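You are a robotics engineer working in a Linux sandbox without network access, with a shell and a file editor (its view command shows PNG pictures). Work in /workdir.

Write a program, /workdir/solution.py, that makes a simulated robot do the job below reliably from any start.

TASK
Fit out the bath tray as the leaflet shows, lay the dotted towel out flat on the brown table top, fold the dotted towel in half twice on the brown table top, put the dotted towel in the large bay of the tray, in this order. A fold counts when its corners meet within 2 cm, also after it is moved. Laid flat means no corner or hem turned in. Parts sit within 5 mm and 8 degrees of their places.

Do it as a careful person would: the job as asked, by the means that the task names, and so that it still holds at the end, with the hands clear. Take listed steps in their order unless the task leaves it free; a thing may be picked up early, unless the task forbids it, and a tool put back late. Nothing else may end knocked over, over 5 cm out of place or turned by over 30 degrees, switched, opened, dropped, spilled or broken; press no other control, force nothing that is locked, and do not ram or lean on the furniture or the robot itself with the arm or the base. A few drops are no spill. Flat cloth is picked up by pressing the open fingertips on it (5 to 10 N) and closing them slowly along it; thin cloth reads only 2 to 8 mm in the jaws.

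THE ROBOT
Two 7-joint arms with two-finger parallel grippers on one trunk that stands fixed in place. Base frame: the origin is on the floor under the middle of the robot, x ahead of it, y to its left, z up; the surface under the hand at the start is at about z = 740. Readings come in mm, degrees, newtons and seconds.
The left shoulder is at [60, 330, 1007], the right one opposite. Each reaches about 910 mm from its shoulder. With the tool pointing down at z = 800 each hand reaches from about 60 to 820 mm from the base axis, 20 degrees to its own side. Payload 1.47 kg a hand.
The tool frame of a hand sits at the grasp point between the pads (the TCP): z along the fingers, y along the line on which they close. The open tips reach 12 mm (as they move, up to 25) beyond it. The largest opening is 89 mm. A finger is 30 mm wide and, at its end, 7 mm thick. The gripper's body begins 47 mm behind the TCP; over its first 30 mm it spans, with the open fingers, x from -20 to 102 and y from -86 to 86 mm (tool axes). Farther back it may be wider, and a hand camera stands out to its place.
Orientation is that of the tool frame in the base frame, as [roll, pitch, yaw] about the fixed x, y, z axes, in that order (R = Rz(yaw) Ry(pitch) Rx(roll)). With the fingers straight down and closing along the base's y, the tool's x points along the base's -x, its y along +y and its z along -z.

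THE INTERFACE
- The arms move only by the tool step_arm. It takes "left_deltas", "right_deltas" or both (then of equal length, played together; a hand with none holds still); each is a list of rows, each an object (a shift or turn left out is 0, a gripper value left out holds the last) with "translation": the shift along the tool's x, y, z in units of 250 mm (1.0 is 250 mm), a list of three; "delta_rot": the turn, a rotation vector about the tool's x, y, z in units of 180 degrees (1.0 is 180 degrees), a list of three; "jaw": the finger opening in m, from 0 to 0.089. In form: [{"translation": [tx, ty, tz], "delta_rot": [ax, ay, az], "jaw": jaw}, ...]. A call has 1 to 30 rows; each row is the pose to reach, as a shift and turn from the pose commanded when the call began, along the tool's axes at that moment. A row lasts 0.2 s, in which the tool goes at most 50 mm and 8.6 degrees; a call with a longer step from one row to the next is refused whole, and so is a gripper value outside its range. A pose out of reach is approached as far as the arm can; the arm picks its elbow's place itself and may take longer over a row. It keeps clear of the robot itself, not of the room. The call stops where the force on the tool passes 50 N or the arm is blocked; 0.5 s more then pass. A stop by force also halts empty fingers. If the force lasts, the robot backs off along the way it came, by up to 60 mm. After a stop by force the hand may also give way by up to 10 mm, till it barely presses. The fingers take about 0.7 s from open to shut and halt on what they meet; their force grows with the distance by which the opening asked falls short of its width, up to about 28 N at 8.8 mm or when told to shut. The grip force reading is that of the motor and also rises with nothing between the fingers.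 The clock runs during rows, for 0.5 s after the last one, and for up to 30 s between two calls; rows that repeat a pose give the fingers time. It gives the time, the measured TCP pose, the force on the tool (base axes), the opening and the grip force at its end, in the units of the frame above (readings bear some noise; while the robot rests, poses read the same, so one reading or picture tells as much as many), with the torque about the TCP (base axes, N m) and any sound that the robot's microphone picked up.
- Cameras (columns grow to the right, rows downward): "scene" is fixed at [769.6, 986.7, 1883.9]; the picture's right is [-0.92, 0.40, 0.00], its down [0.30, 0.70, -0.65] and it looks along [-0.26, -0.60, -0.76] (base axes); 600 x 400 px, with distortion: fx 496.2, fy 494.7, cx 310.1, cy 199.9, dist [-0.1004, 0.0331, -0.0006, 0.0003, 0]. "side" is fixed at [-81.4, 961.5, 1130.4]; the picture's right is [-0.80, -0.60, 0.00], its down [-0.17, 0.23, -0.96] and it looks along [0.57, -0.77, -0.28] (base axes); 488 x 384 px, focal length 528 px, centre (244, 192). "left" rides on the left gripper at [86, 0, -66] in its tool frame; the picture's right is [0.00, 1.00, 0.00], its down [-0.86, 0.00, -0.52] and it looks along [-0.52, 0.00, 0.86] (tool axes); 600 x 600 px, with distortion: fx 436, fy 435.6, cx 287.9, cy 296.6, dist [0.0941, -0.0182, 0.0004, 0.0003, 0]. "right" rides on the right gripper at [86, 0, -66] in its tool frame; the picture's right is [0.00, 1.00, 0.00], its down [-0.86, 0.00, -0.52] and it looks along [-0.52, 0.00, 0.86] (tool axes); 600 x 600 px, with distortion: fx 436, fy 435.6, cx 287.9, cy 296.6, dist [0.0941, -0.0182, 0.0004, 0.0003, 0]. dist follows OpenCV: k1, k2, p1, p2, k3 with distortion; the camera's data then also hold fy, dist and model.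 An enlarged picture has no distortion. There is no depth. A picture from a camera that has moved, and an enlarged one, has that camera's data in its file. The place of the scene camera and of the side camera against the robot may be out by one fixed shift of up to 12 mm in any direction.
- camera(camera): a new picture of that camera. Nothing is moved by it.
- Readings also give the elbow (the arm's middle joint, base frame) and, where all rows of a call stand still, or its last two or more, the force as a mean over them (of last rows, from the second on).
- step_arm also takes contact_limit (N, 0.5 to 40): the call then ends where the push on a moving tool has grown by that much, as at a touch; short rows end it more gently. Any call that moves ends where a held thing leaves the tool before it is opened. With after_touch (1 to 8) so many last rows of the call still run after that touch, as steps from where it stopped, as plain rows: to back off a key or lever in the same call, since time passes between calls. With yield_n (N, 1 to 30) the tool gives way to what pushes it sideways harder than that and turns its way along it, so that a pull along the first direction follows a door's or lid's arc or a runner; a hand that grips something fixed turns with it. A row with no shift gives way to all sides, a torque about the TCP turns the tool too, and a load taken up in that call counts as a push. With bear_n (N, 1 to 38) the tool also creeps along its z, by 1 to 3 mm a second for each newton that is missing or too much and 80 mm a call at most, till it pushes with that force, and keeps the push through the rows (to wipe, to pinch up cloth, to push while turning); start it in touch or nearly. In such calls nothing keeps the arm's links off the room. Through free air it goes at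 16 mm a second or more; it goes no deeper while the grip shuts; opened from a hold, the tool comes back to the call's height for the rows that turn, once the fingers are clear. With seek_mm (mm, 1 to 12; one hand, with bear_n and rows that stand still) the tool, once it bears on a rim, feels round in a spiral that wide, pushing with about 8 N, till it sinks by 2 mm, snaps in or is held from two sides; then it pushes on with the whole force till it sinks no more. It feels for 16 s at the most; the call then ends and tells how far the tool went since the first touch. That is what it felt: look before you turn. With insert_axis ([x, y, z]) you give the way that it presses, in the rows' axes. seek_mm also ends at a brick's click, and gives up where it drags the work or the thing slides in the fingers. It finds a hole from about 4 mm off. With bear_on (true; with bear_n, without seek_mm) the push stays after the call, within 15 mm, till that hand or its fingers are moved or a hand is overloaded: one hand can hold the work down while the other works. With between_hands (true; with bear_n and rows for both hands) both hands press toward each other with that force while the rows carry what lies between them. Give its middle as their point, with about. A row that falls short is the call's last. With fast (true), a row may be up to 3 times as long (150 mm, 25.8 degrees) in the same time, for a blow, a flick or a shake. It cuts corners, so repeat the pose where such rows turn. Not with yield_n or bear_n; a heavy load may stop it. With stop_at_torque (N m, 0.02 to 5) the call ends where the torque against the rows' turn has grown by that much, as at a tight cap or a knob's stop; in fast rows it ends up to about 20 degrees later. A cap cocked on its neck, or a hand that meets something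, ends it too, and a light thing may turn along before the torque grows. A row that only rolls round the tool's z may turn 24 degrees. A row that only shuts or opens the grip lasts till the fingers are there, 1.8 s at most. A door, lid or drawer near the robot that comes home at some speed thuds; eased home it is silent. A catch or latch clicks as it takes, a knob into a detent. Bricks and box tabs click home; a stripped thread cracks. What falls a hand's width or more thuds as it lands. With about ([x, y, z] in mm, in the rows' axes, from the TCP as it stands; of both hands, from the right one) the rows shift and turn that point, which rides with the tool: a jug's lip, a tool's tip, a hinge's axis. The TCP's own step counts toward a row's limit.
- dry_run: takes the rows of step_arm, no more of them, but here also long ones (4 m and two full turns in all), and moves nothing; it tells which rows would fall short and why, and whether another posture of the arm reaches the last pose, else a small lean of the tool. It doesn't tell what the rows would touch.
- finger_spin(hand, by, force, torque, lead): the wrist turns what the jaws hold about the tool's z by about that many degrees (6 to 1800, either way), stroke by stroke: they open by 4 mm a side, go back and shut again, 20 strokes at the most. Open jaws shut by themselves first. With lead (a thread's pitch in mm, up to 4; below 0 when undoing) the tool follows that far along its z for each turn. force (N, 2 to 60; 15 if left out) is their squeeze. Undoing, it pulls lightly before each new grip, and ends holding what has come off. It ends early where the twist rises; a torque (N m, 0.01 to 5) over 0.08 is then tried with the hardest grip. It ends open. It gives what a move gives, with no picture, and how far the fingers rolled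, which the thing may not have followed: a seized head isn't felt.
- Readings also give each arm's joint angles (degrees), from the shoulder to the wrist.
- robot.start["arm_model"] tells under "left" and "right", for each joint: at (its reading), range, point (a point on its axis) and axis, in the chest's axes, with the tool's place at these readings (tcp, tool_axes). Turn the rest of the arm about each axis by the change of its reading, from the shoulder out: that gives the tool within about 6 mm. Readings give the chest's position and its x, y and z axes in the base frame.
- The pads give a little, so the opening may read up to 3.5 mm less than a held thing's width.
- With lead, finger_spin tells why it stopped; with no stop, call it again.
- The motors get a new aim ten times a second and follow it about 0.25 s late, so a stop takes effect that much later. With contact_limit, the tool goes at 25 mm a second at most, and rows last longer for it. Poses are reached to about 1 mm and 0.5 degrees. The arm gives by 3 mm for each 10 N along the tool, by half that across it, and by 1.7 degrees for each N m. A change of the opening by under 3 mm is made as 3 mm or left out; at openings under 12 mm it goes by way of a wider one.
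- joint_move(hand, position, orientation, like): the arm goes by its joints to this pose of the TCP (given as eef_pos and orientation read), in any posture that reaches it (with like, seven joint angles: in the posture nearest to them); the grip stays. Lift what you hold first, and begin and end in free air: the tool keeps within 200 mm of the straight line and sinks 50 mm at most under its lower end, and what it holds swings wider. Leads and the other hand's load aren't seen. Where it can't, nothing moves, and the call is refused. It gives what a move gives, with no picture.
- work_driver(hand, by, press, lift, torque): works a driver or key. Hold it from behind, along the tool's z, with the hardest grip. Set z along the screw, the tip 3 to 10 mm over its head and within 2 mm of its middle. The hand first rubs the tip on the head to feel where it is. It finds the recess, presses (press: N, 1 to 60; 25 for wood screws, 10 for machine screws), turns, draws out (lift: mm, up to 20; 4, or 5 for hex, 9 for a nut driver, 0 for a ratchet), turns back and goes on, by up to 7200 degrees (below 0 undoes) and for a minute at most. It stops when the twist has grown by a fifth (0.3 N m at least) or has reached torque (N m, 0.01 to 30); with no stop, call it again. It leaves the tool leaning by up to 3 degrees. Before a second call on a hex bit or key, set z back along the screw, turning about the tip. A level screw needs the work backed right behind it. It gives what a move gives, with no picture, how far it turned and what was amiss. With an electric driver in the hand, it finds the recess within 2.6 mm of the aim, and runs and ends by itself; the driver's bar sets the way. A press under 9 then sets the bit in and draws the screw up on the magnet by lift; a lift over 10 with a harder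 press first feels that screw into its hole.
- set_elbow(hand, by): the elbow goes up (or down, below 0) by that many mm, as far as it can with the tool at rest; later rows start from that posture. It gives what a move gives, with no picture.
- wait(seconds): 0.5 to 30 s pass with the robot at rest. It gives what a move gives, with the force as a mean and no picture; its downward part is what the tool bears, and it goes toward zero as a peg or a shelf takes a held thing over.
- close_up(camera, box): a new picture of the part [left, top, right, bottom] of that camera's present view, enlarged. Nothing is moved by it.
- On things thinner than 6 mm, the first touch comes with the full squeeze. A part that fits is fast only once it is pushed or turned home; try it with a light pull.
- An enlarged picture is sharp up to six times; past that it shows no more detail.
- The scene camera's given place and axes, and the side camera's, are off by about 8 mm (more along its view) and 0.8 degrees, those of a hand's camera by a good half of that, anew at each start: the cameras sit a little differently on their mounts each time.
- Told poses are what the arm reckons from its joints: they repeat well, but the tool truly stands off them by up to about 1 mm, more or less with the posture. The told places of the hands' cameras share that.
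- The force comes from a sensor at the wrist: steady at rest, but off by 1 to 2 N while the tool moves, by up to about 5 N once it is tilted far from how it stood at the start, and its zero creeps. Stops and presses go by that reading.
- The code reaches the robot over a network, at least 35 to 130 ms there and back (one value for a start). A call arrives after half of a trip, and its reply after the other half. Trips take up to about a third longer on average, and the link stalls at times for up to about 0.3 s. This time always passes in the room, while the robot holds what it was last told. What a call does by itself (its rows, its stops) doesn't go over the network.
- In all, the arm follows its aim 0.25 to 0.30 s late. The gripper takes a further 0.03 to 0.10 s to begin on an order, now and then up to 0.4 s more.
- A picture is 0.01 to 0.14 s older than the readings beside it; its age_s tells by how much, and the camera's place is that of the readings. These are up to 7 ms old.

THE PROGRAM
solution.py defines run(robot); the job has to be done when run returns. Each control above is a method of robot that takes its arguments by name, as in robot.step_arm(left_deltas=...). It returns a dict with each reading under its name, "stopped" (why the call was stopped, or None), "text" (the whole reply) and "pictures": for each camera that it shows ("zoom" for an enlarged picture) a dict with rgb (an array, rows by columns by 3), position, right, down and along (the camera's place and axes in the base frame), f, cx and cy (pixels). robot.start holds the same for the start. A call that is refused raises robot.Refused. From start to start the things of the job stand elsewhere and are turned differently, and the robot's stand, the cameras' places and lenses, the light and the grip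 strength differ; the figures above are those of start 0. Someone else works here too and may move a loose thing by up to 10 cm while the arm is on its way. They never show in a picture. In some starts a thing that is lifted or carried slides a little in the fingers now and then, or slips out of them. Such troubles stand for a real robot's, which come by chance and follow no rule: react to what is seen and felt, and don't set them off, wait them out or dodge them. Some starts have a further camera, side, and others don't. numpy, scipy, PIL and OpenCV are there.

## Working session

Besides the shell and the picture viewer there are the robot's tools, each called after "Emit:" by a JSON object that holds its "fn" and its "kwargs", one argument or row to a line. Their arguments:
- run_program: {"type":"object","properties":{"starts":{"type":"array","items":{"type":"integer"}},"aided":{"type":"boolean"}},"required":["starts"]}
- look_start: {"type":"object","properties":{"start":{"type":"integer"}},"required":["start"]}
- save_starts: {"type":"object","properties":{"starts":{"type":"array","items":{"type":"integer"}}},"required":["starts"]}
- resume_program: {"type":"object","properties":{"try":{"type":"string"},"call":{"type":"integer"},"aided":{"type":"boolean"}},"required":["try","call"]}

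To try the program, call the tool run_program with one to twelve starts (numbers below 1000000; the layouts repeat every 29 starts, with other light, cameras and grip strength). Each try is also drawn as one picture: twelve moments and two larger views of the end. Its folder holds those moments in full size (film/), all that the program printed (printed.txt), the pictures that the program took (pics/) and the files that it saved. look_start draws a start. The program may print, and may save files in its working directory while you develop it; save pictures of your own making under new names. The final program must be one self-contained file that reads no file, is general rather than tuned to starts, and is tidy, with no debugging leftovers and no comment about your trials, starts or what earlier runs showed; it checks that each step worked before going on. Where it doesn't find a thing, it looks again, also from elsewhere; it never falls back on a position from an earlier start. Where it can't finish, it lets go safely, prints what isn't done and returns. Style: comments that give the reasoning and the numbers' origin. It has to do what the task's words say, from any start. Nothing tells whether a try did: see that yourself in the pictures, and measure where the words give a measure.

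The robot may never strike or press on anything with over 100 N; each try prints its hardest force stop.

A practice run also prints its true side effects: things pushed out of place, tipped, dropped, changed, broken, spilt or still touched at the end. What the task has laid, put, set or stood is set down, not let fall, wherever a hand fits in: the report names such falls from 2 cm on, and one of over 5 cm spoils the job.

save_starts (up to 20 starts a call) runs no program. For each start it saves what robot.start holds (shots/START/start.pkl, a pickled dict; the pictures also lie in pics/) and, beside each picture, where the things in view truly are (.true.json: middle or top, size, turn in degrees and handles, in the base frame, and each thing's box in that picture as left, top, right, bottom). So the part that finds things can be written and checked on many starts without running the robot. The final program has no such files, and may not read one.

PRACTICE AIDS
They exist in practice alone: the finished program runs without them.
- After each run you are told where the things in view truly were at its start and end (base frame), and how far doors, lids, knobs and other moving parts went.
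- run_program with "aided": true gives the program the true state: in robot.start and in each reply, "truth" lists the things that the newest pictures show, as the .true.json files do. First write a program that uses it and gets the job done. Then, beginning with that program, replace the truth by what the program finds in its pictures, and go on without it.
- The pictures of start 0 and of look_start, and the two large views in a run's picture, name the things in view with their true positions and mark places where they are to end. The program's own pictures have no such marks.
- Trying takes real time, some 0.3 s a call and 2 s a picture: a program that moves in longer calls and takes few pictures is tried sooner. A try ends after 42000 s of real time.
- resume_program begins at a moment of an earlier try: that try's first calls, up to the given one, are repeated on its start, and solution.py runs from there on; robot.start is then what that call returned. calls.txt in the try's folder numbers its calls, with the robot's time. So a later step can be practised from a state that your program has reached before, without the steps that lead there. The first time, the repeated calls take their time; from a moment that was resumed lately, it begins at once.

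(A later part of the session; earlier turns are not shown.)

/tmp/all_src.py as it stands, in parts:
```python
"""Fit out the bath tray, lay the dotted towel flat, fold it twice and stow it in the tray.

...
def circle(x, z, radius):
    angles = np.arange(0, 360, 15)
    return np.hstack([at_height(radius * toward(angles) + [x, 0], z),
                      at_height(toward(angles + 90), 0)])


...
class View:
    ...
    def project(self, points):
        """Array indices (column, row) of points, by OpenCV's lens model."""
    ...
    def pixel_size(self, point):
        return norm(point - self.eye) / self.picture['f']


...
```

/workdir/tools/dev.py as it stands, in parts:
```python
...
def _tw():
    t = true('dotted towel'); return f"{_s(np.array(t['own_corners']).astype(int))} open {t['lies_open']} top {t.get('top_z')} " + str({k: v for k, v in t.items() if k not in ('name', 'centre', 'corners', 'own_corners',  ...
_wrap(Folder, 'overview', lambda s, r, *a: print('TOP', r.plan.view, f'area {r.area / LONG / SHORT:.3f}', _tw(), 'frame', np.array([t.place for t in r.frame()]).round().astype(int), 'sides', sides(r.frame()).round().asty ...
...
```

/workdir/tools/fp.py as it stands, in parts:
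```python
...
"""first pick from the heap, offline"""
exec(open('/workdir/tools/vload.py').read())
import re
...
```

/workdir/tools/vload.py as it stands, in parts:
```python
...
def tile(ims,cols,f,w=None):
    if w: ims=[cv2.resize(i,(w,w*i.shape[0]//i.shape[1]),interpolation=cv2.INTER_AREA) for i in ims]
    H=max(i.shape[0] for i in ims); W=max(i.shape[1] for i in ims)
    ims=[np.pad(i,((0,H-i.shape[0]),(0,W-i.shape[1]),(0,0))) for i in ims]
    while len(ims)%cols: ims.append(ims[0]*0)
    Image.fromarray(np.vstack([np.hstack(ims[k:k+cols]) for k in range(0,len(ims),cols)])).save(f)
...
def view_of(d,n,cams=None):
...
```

View /tmp/v/a.png

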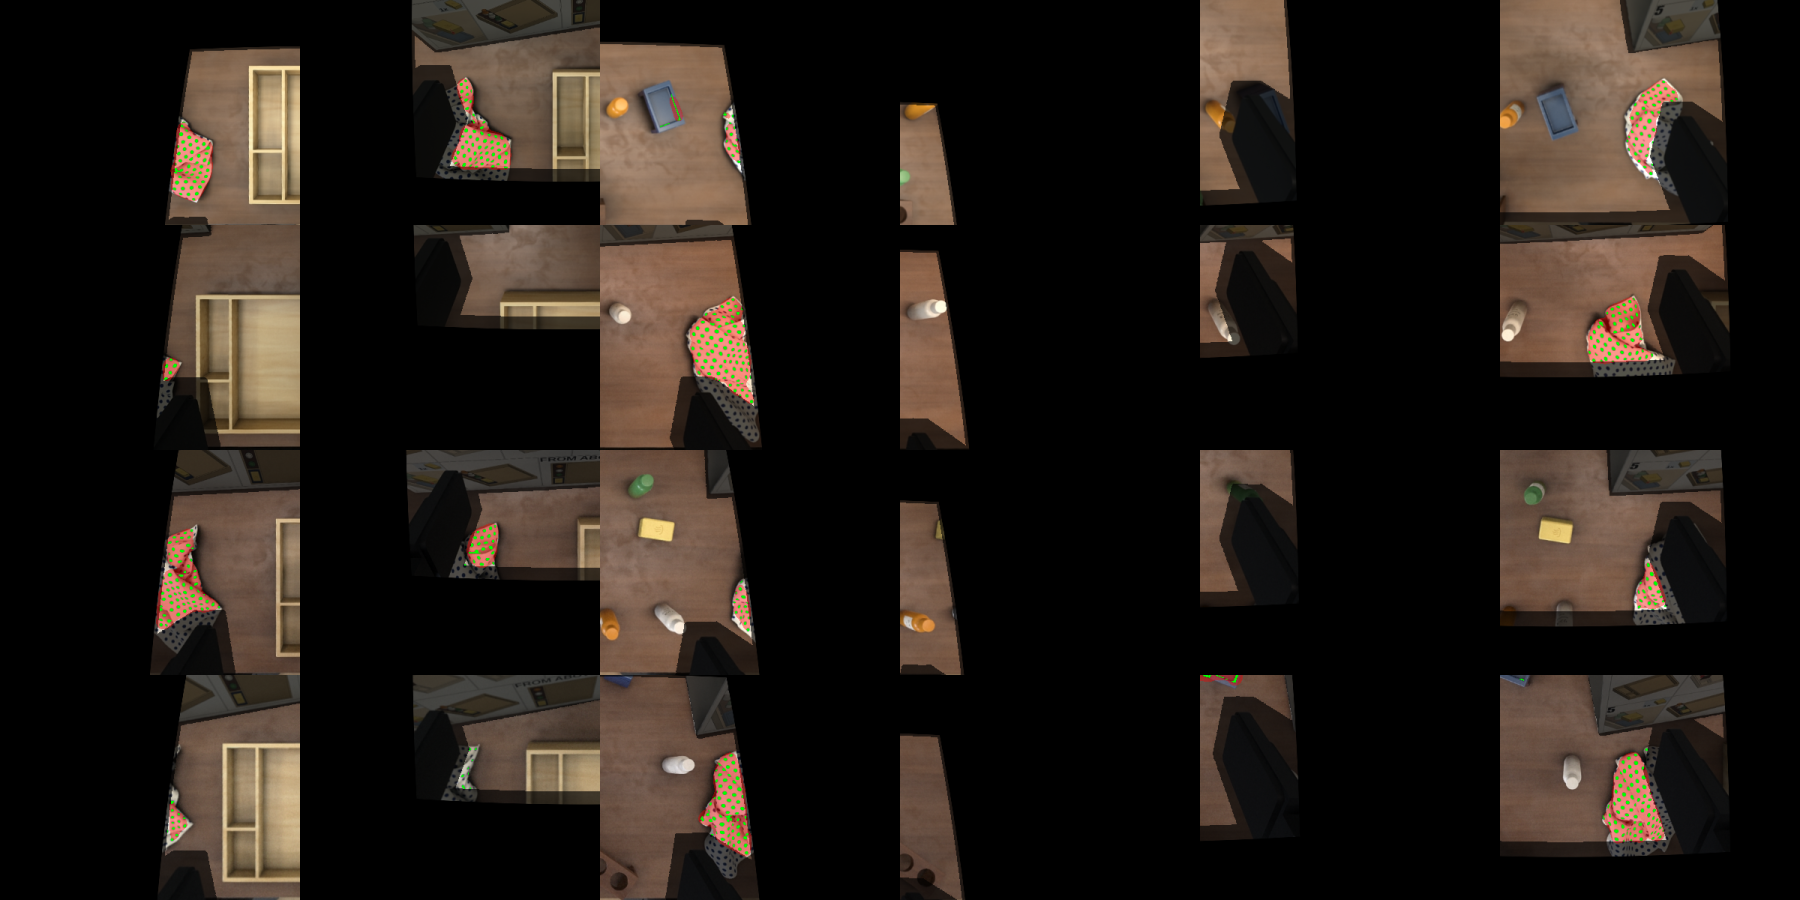

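```bash
cd /workdir; for d in runs/05[57]_start* runs/04[78]_start*; do grep -B4 "SEATED <soap \[" $d/log.txt | grep "confirm.*<soap \[" | sed -E "s/.*t0.0 (s[0-9.-]+)> shift (\S+) true\[.*,([0-9.]+)\] y\S+ (t[0-9]+).*/${d: -3}:\1 \2 z\3 \4/"; done | sort -t: -k2 | tr '\n' ';' | cut -c1-2500
```

```text
380:s0.62 [5.4,2.5,0.0] z805.0 t8;305:s0.81 [1.2,-2.3,-0.0] z801.0 t0;329:s0.89 [-0.6,-0.6,0.0] z801.0 t0;323:s0.92 [1.4,-1.6,-0.0] z801.0 t0;283:s0.95 [-0.0,0.4,0.0] z801.0 t0;325:s0.95 [1.9,4.3,0.0] z801.0 t0;370:s0.98 [-0.7,-0.2,-0.0] z801.0 t0;350:s0.98 [0.9,-2.3,-0.0] z801.0 t0;322:s0.99 [-1.1,0.1,0.0] z801.0 t0;296:s0.99 [-1.6,-1.2,-0.0] z801.0 t0;320:s0.99 [-1.8,-0.1,-0.0] z801.0 t0;330:s0.99 [2.7,-0.7,-0.0] z801.0 t0;334:s1.00 [3.2,-1.5,-0.0] z801.0 t0;369:s1.01 [1.3,-1.8,0.0] z801.0 t0;326:s1.01 [1.8,1.3,0.0] z801.0 t0;288:s1.01 [5.6,0.6,-0.0] z801.0 t0;333:s1.02 [1.7,-0.6,-0.0] z801.0 t0;364:s1.02 [6.0,-5.0,-0.0] z801.0 t0;353:s1.03 [0.5,-1.5,-0.0] z801.0 t0;384:s1.03 [0.5,0.2,-0.0] z801.0 t0;311:s1.03 [1.1,-2.7,0.0] z801.0 t0;295:s1.03 [3.4,0.5,0.0] z801.0 t0;298:s1.04 [0.1,-0.8,-0.0] z801.0 t0;293:s1.04 [0.6,1.9,-0.0] z801.0 t0;327:s1.05 [1.4,-1.5,0.0] z801.0 t0;316:s1.07 [0.4,-1.0,-0.0] z801.0 t0;297:s1.07 [4.4,0.1,-0.0] z801.0 t0;290:s1.08 [-1.1,-2.4,-0.0] z801.0 t0;287:s1.08 [1.2,-1.3,-0.0] z801.0 t0;302:s1.09 [-0.4,-1.6,-0.0] z801.0 t0;377:s1.09 [0.4,1.8,-0.0] z801.0 t0;357:s1.09 [0.5,-0.3,-0.0] z801.0 t0;304:s1.09 [0.8,-0.2,0.0] z801.0 t0;270:s1.09 [1.4,-2.0,-0.0] z801.0 t0;277:s1.11 [0.7,-3.3,-0.0] z801.0 t0;324:s1.11 [2.1,-1.8,-0.0] z801.0 t0;307:s1.11 [3.2,-5.2,-0.0] z801.0 t0;271:s1.13 [1.6,-2.6,-0.0] z801.0 t0;358:s1.13 [3.2,0.8,-0.0] z801.0 t0;335:s1.13 [3.4,-1.7,-0.0] z801.0 t0;375:s1.14 [2.7,-2.2,-0.0] z801.0 t0;292:s1.16 [1.7,-2.0,-0.0] z801.0 t0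;310:s1.18 [0.2,-2.5,0.0] z801.0 t0;391:s1.18 [6.9,-4.8,-0.0] z801.0 t0;
```

```bash
cd /workdir
cat > tools/cc2.py <<'E'
#!/usr/bin/env python3
"""cc2.py cols R run:view ...  raw crops round the mean of the true corners (or corner k with run:view:k)"""
exec(open('/workdir/tools/vload.py').read())
ims=[]; R=float(sys.argv[2])
for a in sys.argv[3:]:
    r,n,*k=a.split(':'); r=r if '_' in r else os.environ.get('RUN','057')+'_start'+r
    v=view_of(r,int(n)); c=np.array(v.raw['dotted towel']['own_corners'],float); m=c[int(k[0])] if k else c.mean(0)
    p=v.project(m); h=R/v.pixel_size(m); s=200/h
    im=cv2.warpAffine(v.rgb.astype(np.uint8),np.array([[s,0,200-s*p[0]],[0,s,200-s*p[1]]]),(400,400),flags=cv2.INTER_CUBIC)
    for j,q in enumerate((v.project(c)-p)*s+200):
        if abs(q).max()<2000: cv2.circle(im,tuple(int(x) for x in q),4,[(255,0,0),(0,200,0),(255,0,255),(255,160,0)][j],-1)
    cv2.putText(im,a+' '+str((c[:,2]-740).astype(int).tolist()).replace(' ',''),(5,22),0,.7,(0,255,0),2); ims.append(im)
tile(ims,int(sys.argv[1]),'/tmp/v/a.png')
E
for s in 369 375 377 391 353 370 384; do echo $s $(awk '/> fold_again/{f=1} f&&/look /{v=$NF} f&&/PEEK|TOP|stray|side/{print v":"$4 $5}' runs/057_start$s/log.txt | cut -c5-18 | sed 's/\[.*//' | tr '\n' ' '); done
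```

```text
369 59:TOPview59 60:side 61:side 62:PEEKheld 63:stray 64:PEEKlaid 65:PEEKlet 66:PEEKlaid 67:PEEKlet 68:TOPview68 69:TOPview69 71:side 72:PEEKheld 73:TOPview73
375 63:TOPview63 64:TOPview64 65:side 66:side 67:PEEKheld 68:stray 69:PEEKlaid 70:PEEKlet 71:PEEKlaid 72:PEEKlet 73:TOPview73 74:TOPview74 76:side 77:PEEKheld 78:TOPview78
377 63:TOPview63 64:side 65:side 66:PEEKheld 67:stray 68:PEEKlaid 69:PEEKlet 70:PEEKlaid 71:PEEKlet 72:TOPview72 73:TOPview73 75:side 76:PEEKheld 77:TOPview77
391 70:TOPview70 71:TOPview71 72:side 73:side 74:PEEKheld 75:stray 76:PEEKlaid 77:PEEKlet 78:PEEKlaid 79:PEEKlet 80:TOPview80 81:TOPview81 83:side 84:PEEKheld 85:TOPview85
353 63:TOPview63 64:side 65:side 66:PEEKheld 67:stray 68:PEEKlaid 69:PEEKlet 70:PEEKlaid 71:PEEKlet 72:TOPview72 73:TOPview73 75:side 76:PEEKheld 77:TOPview77
370 66:TOPview66 67:side 68:side 69:PEEKheld 70:stray 71:PEEKlaid 72:PEEKlet 73:PEEKlaid 74:PEEKlet 75:TOPview75 76:TOPview76 78:side 79:PEEKheld 80:TOPview80
384 69:TOPview69 70:side 71:side 72:PEEKheld 73:stray 74:PEEKlaid 75:PEEKlet 76:PEEKlaid 77:PEEKlet 78:TOPview78 79:TOPview79 81:side 82:PEEKheld 83:TOPview83
```

```bash
cd /workdir; python3 tools/cc2.py 4 55 369:59:1 369:67 369:68 369:71 375:64:1 375:72 375:73 375:76 377:63:1 377:71 377:72 377:75 391:71:1 391:79 391:80 391:83
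```

```text
(no output)
```

View /tmp/v/a.png

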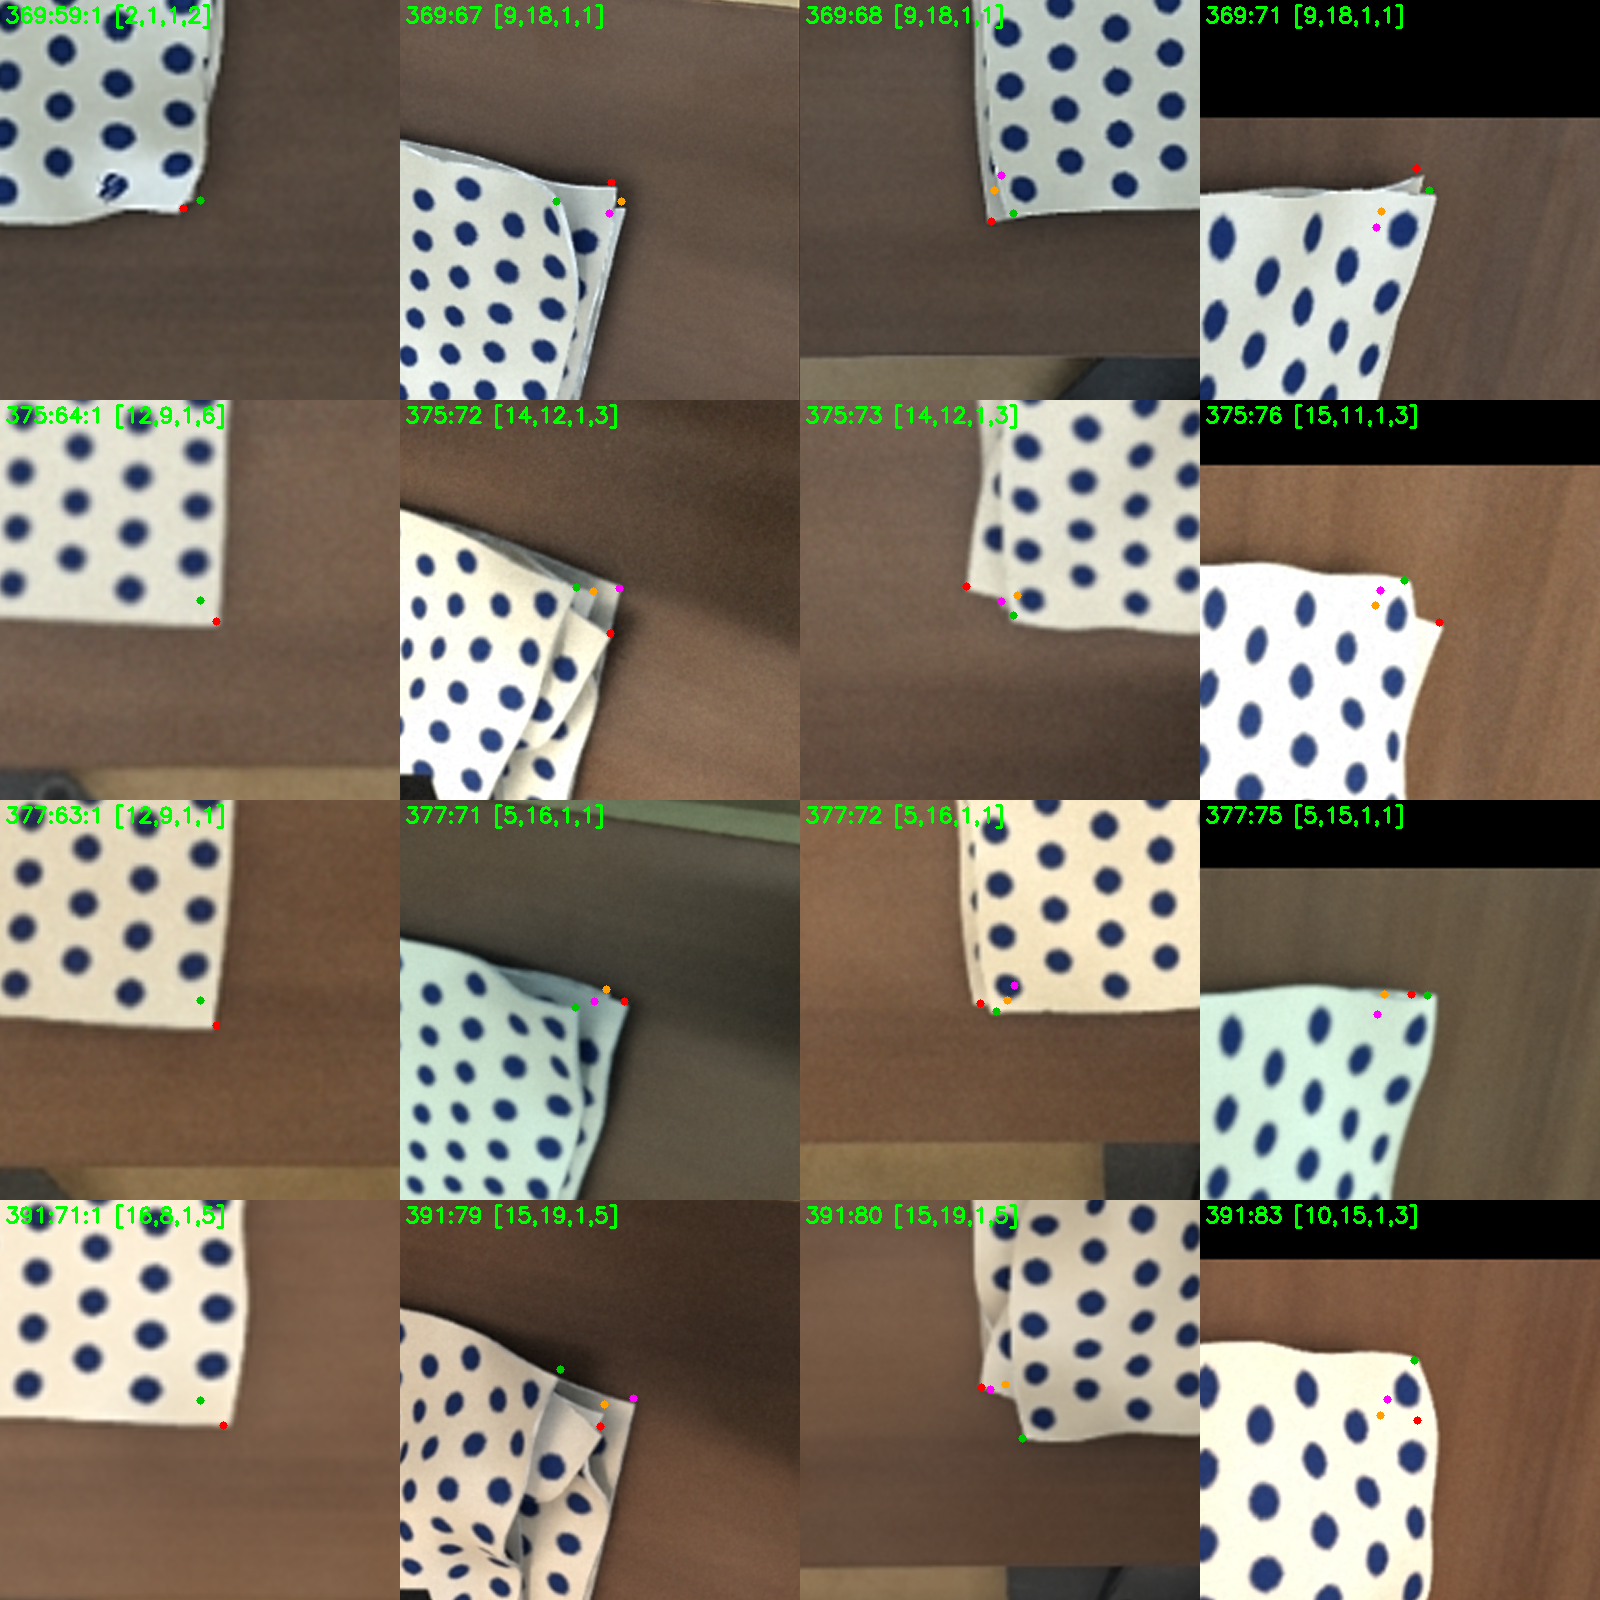

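```bash
cd /workdir; for s in 358 364 375; do echo == $s; awk '/> fold /{f=1} f&&/> fold_again/{exit} f' runs/057_start$s/log.txt | grep -v -E "look |stopped" | tail -n +3 | sed -E 's/ F\[[^]]*\]//g; s/ g[0-9]+ / /g; s/\.[0-9]//g; s/^\[([0-9]+) [^]]*\]/\1/' | tail -14 | cut -c1-230; grep -m1 "> take_by_faces" runs/057_start$s/log.txt | cut -c1-250; done; cat src/a_rig.py | sed -n 1,130p
```

```text
== 358
261   . step_ l7 [249,434,785,224,31,-31] w88 q[-1,-38,-83,175,1,36,-29] r7 [268,78,779,-89,34,-0] w88 q[36,21,39,134,-76,48,44]
262   . step_ l16 [219,463,761,225,32,-32] w1 q[7,-35,-98,169,0,37,-38] r16 [226,79,768,-90,35,0] w2 q[40,23,41,134,-76,51,51]
262 > take
263 PEEK held [[237,66,753],[523,65,754],[533,470,745],[221,451,753]] {right:[241,80,745],left:[232,451,740]}
264   . step_ l30 [488,461,920,292,11,-27] w1 q[-16,2,-14,125,35,62,63] r30 [486,85,899,-89,-0,-0] w2 q[16,32,36,90,-20,64,-33]
265   . step_ l9 [377,464,877,255,-8,-32] w1 q[-20,4,-17,129,22,76,28] r9 [378,83,866,-90,-0,0] w2 q[16,21,40,113,-16,52,-26]
266   stray [24,-2] mate [289,62] [[378,69,849],[291,66,741],[284,473,741],[374,452,872]]
267   stray [19,6] mate [284,478] [[378,69,849],[291,66,741],[284,473,741],[374,452,872]]
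268   . step_ l11 [285,470,773,224,32,-31] w1 q[-28,2,-33,161,61,53,-69] r11 [295,81,772,-89,45,0] w2 q[50,24,26,132,-84,53,53]
269 PEEK laid [[309,67,759],[291,66,741],[284,473,741],[287,459,766]] {right:[313,81,750],left:[298,458,751]}
269 > withdraw {right:[-1,-0],left:[-0,0]}
270   . step_ l12 [274,480,788,224,31,-31] w43 q[-30,-2,-35,161,53,54,-65] r12 [280,82,786,-89,45,0] w43 q[51,21,27,133,-81,54,52]
271   . step_ l6 [265,492,887,224,32,-31] w43 q[-38,-26,-33,159,31,65,-41] r6 [265,81,887,-89,45,0] w43 q[49,4,32,135,-63,54,35]
272 PEEK let [[300,68,744],[290,65,741],[284,473,741],[286,468,753]] {}
[247 526s 1264r] > take_by_faces [<pt 259,58 a45 s1.00 f1.0>,<pt 259,471 a-45 s1.00 f1.0>] [right:S[<pt 221,78 a0 s1.00 f1.0>,-1] l35 b18,left:S[<pt 221,461 a-45 s1.00 f1.0>,-1] l45 b15]
== 364
301   . step_ l7 [248,428,785,225,32,-31] w88 q[-1,-50,-94,175,-24,38,-13] r7 [268,68,780,-90,35,-0] w88 q[-48,-28,120,141,-33,19,18]
302   . step_ l16 [220,456,762,224,32,-32] w1 q[2,-48,-104,169,-27,40,-19] r16 [225,67,766,-90,35,-0] w2 q[-42,-30,122,142,-31,20,23]
302 > take
303 PEEK held [[227,460,760],[547,451,748],[523,37,741],[235,56,752]] {right:[240,67,742],left:[233,444,740]}
304   . step_ l30 [487,462,918,292,11,-28] w1 q[0,3,-31,125,36,63,62] r30 [487,83,903,-90,-0,0] w2 q[-97,-38,127,90,32,68,-66]
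305   . step_ l9 [378,463,876,255,-8,-32] w1 q[-4,4,-32,129,23,76,27] r9 [379,84,865,-90,0,-0] w2 q[-76,-28,123,112,29,55,-57]
306   stray [30,-6] mate [296,57] [[379,468,870],[285,469,741],[299,58,744],[379,72,848]]
307   stray [20,-4] mate [286,468] [[380,468,870],[285,469,741],[299,58,744],[379,73,848]]
308   . step_ l11 [289,459,773,224,31,-31] w1 q[-2,0,-56,162,61,51,-68] r11 [303,78,773,-90,45,0] w2 q[-42,-47,116,139,-18,12,13]
309 PEEK laid [[296,463,771],[286,468,741],[299,58,744],[315,67,760]] {right:[320,78,751],left:[301,448,751]}
309 > withdraw {right:[-1,-0],left:[-0,0]}
310   . step_ l12 [277,470,787,224,32,-31] w43 q[-6,-6,-58,163,52,51,-63] r12 [286,78,788,-90,45,0] w43 q[-38,-43,113,140,-22,16,16]
311   . step_ l5 [267,481,888,224,32,-31] w43 q[-27,-33,-44,162,24,60,-32] r5 [274,77,887,-90,45,0] w43 q[-17,-31,92,140,-25,30,9]
312 PEEK let [[289,470,754],[285,468,741],[299,58,744],[309,66,743]] {}
[253 532s 1332r] > take_by_faces [<pt 279,32 a49 s1.00 f1.0>,<pt 244,444 a-41 s1.00 f1.0>] [right:S[<pt 222,62 a0 s1.00 f1.0>,-1] l35 b18,left:S[<pt 222,445 a-45 s1.00 f1.0>,-1] l45 b15]
== 375
272   . step_ l7 [298,390,784,224,31,-31] w88 q[17,-41,-84,179,6,21,-21] r7 [312,36,785,-89,45,0] w88 q[28,19,43,140,-90,54,53]
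273   . step_ l16 [271,419,762,224,32,-32] w2 q[18,-38,-96,175,4,24,-31] r16 [273,36,763,-90,45,-0] w2 q[33,24,44,140,-89,59,60]
273 > take
274 PEEK held [[271,22,765],[582,21,741],[588,427,745],[283,412,750]] {right:[290,37,741],left:[283,407,740]}
275   . step_ l30 [537,434,919,293,11,-28] w2 q[-5,8,-20,119,39,61,66] r30 [537,55,902,-89,-0,-0] w2 q[12,36,37,84,-23,67,-38]
276   . step_ l9 [428,434,876,255,-8,-32] w2 q[-9,9,-21,124,27,75,32] r9 [428,54,865,-90,-0,-0] w2 q[10,24,41,110,-19,53,-31]
277   stray [15,8] mate [331,42] [[429,40,868],[339,52,750],[341,453,741],[428,427,859]]
278   stray [21,12] mate [337,454] [[429,40,868],[339,52,750],[341,453,741],[428,427,859]]
279   . step_ l11 [338,445,773,225,31,-31] w2 q[-17,3,-30,159,72,50,-66] r11 [337,62,772,-90,44,0] w2 q[43,23,25,133,-89,49,52]
280 PEEK laid [[335,48,775],[339,52,750],[339,454,741],[351,439,761]] {right:[355,62,751],left:[351,433,751]}
280 > withdraw {right:[-1,-0],left:[-0,0]}
281   . step_ l12 [327,456,788,224,32,-31] w44 q[-19,-2,-32,160,64,50,-62] r12 [321,62,787,-89,44,0] w44 q[44,20,27,135,-86,50,51]
282   . step_ l5 [317,467,888,224,31,-31] w44 q[-26,-26,-31,161,38,56,-34] r5 [307,62,888,-89,44,0] w44 q[42,2,31,138,-66,48,32]
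283 PEEK let [[329,45,752],[334,48,749],[339,454,741],[346,446,753]] {}
[258 547s 1289r] > take_by_faces [<pt 330,15 a45 s1.00 f1.0>,<pt 326,428 a-45 s1.00 f1.0>] [right:S[<pt 272,35 a0 s1.00 f1.0>,-1] l45 b18,left:S[<pt 272,418 a-45 s1.00 f1.0>,-1] l45 b15]
"""Fit out the bath tray, lay the dotted towel flat, fold it twice and stow it in the tray.

Everything is found with the two hand cameras: the fixed cameras stand anywhere in the room
and are often hidden by the arms. Lengths are in mm, angles in degrees, forces in N, and
places are in the base frame unless a comment says otherwise.
"""
import contextlib
import itertools

import cv2
import numpy as np
from scipy.optimize import least_squares
from scipy.spatial import cKDTree
from scipy.spatial.transform import Rotation

TABLE = 740.0                       # height of the table top, from the robot's description
SIDE = {'left': 1, 'right': -1}     # sign of y on each arm's own side
OTHER = {'left': 'right', 'right': 'left'}
UP = np.array([0.0, 0.0, 1.0])
OPEN = 89.0                         # the largest finger opening


class Trouble(Exception):
    """A step did not work; the caller looks again and tries anew."""


# A picture that shows nothing of use can also upset the arithmetic of a fit.
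TROUBLES = (Trouble, ValueError, cv2.error)


# ---------------------------------------------------------------------------------------------
# Geometry
# ---------------------------------------------------------------------------------------------

def norm(vector):
    return np.linalg.norm(vector, axis=-1)


def unit(vector):
    vector = np.asarray(vector, float)
    return vector / (norm(vector)[..., None] + 1e-12)


def angle_of(vector):
    return np.degrees(np.arctan2(vector[1], vector[0]))


def toward(angle):
    """The level unit vector(s) at this angle from the base's x."""
    return np.stack([np.cos(np.radians(angle)), np.sin(np.radians(angle))], -1)


def wrap(angle, period=360):
    return (angle + period / 2) % period - period / 2


def turn(vector):
    """Rotation matrix for a rotation vector in degrees."""
    return cv2.Rodrigues(np.radians(np.asarray(vector, float)))[0]


def at_height(xy, z):
    """Level point(s), or the x and y of 3-D ones, put at height z."""
    xy = np.asarray(xy, float)[..., :2]
    return np.concatenate([xy, np.broadcast_to(z, xy.shape[:-1])[..., None]], -1)


def grid(*axes):
    return np.stack(np.meshgrid(*axes, indexing='ij'), -1).reshape(-1, len(axes)).astype(float)


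# ---------------------------------------------------------------------------------------------
# The arms
#
# A pose is [x, y, z, heading, lean x, lean y]. The heading is the direction of the tool's -x
# (the way the hand camera looks) with the fingers down; the lean then tips the fingers toward
# the base's x and y. Headings are not wrapped: they follow the last joint through its range.
# ---------------------------------------------------------------------------------------------

def tool_axes(pose):
    return turn([pose[5], -pose[4], 0]) @ turn(UP * pose[3]) @ np.diag([-1.0, 1.0, -1.0])


def pose_from(place, axes, near):
    """The pose with these tool axes whose heading is within half a turn of `near`."""
    lean = unit(axes[:2, 2]) * np.degrees(np.arccos(np.clip(-axes[2, 2], -1, 1)))
    heading = angle_of(-turn([-lean[1], lean[0], 0]) @ axes[:, 0])
    return np.array([*place, near + wrap(heading - near), *lean])


def shifted(pose, shift):
    return np.array([*(np.asarray(pose[:3]) + shift), *pose[3:]])


def lifted_to(pose, z):
    return np.array([pose[0], pose[1], z, *pose[3:]])


def tip_length(opening):
    """How far the tips reach past the TCP: they swing on 55 mm links, from 12 (open) to 25."""
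    return np.sqrt(55 ** 2 - (opening / 2 - 9) ** 2) - 30


def shoulder(hand):
    return np.array([60.0, SIDE[hand] * 330.0, 1007.0])


def wrist_roll(hand, pose):
    """About the last joint's angle; it is 0 with the camera on the side away from the shoulder."""
    return SIDE[hand] * (pose[3] - angle_of(pose[:3] - shoulder(hand))) - 180


def in_range(hand, pose):
    """The same pose, with the heading that lies within the last joint's one turn."""
    pose = np.array(pose, float)
    roll = wrist_roll(hand, pose)
    pose[3] += SIDE[hand] * (wrap(roll) - roll)
    return pose


def off_the_stops(hand, pose):
    """About the same pose, turned back as far as needed to keep the last joint off its stops."""
    roll = wrist_roll(hand, pose)
    return pose + np.eye(6)[3] * SIDE[hand] * (np.clip(roll, -158, 158) - roll)


def spare_reach(hand, pose):
    """How much farther the arm could stretch.

    From arm_model: the wrist's centre lies 247 behind the TCP and 76 to the shoulder's side of
```

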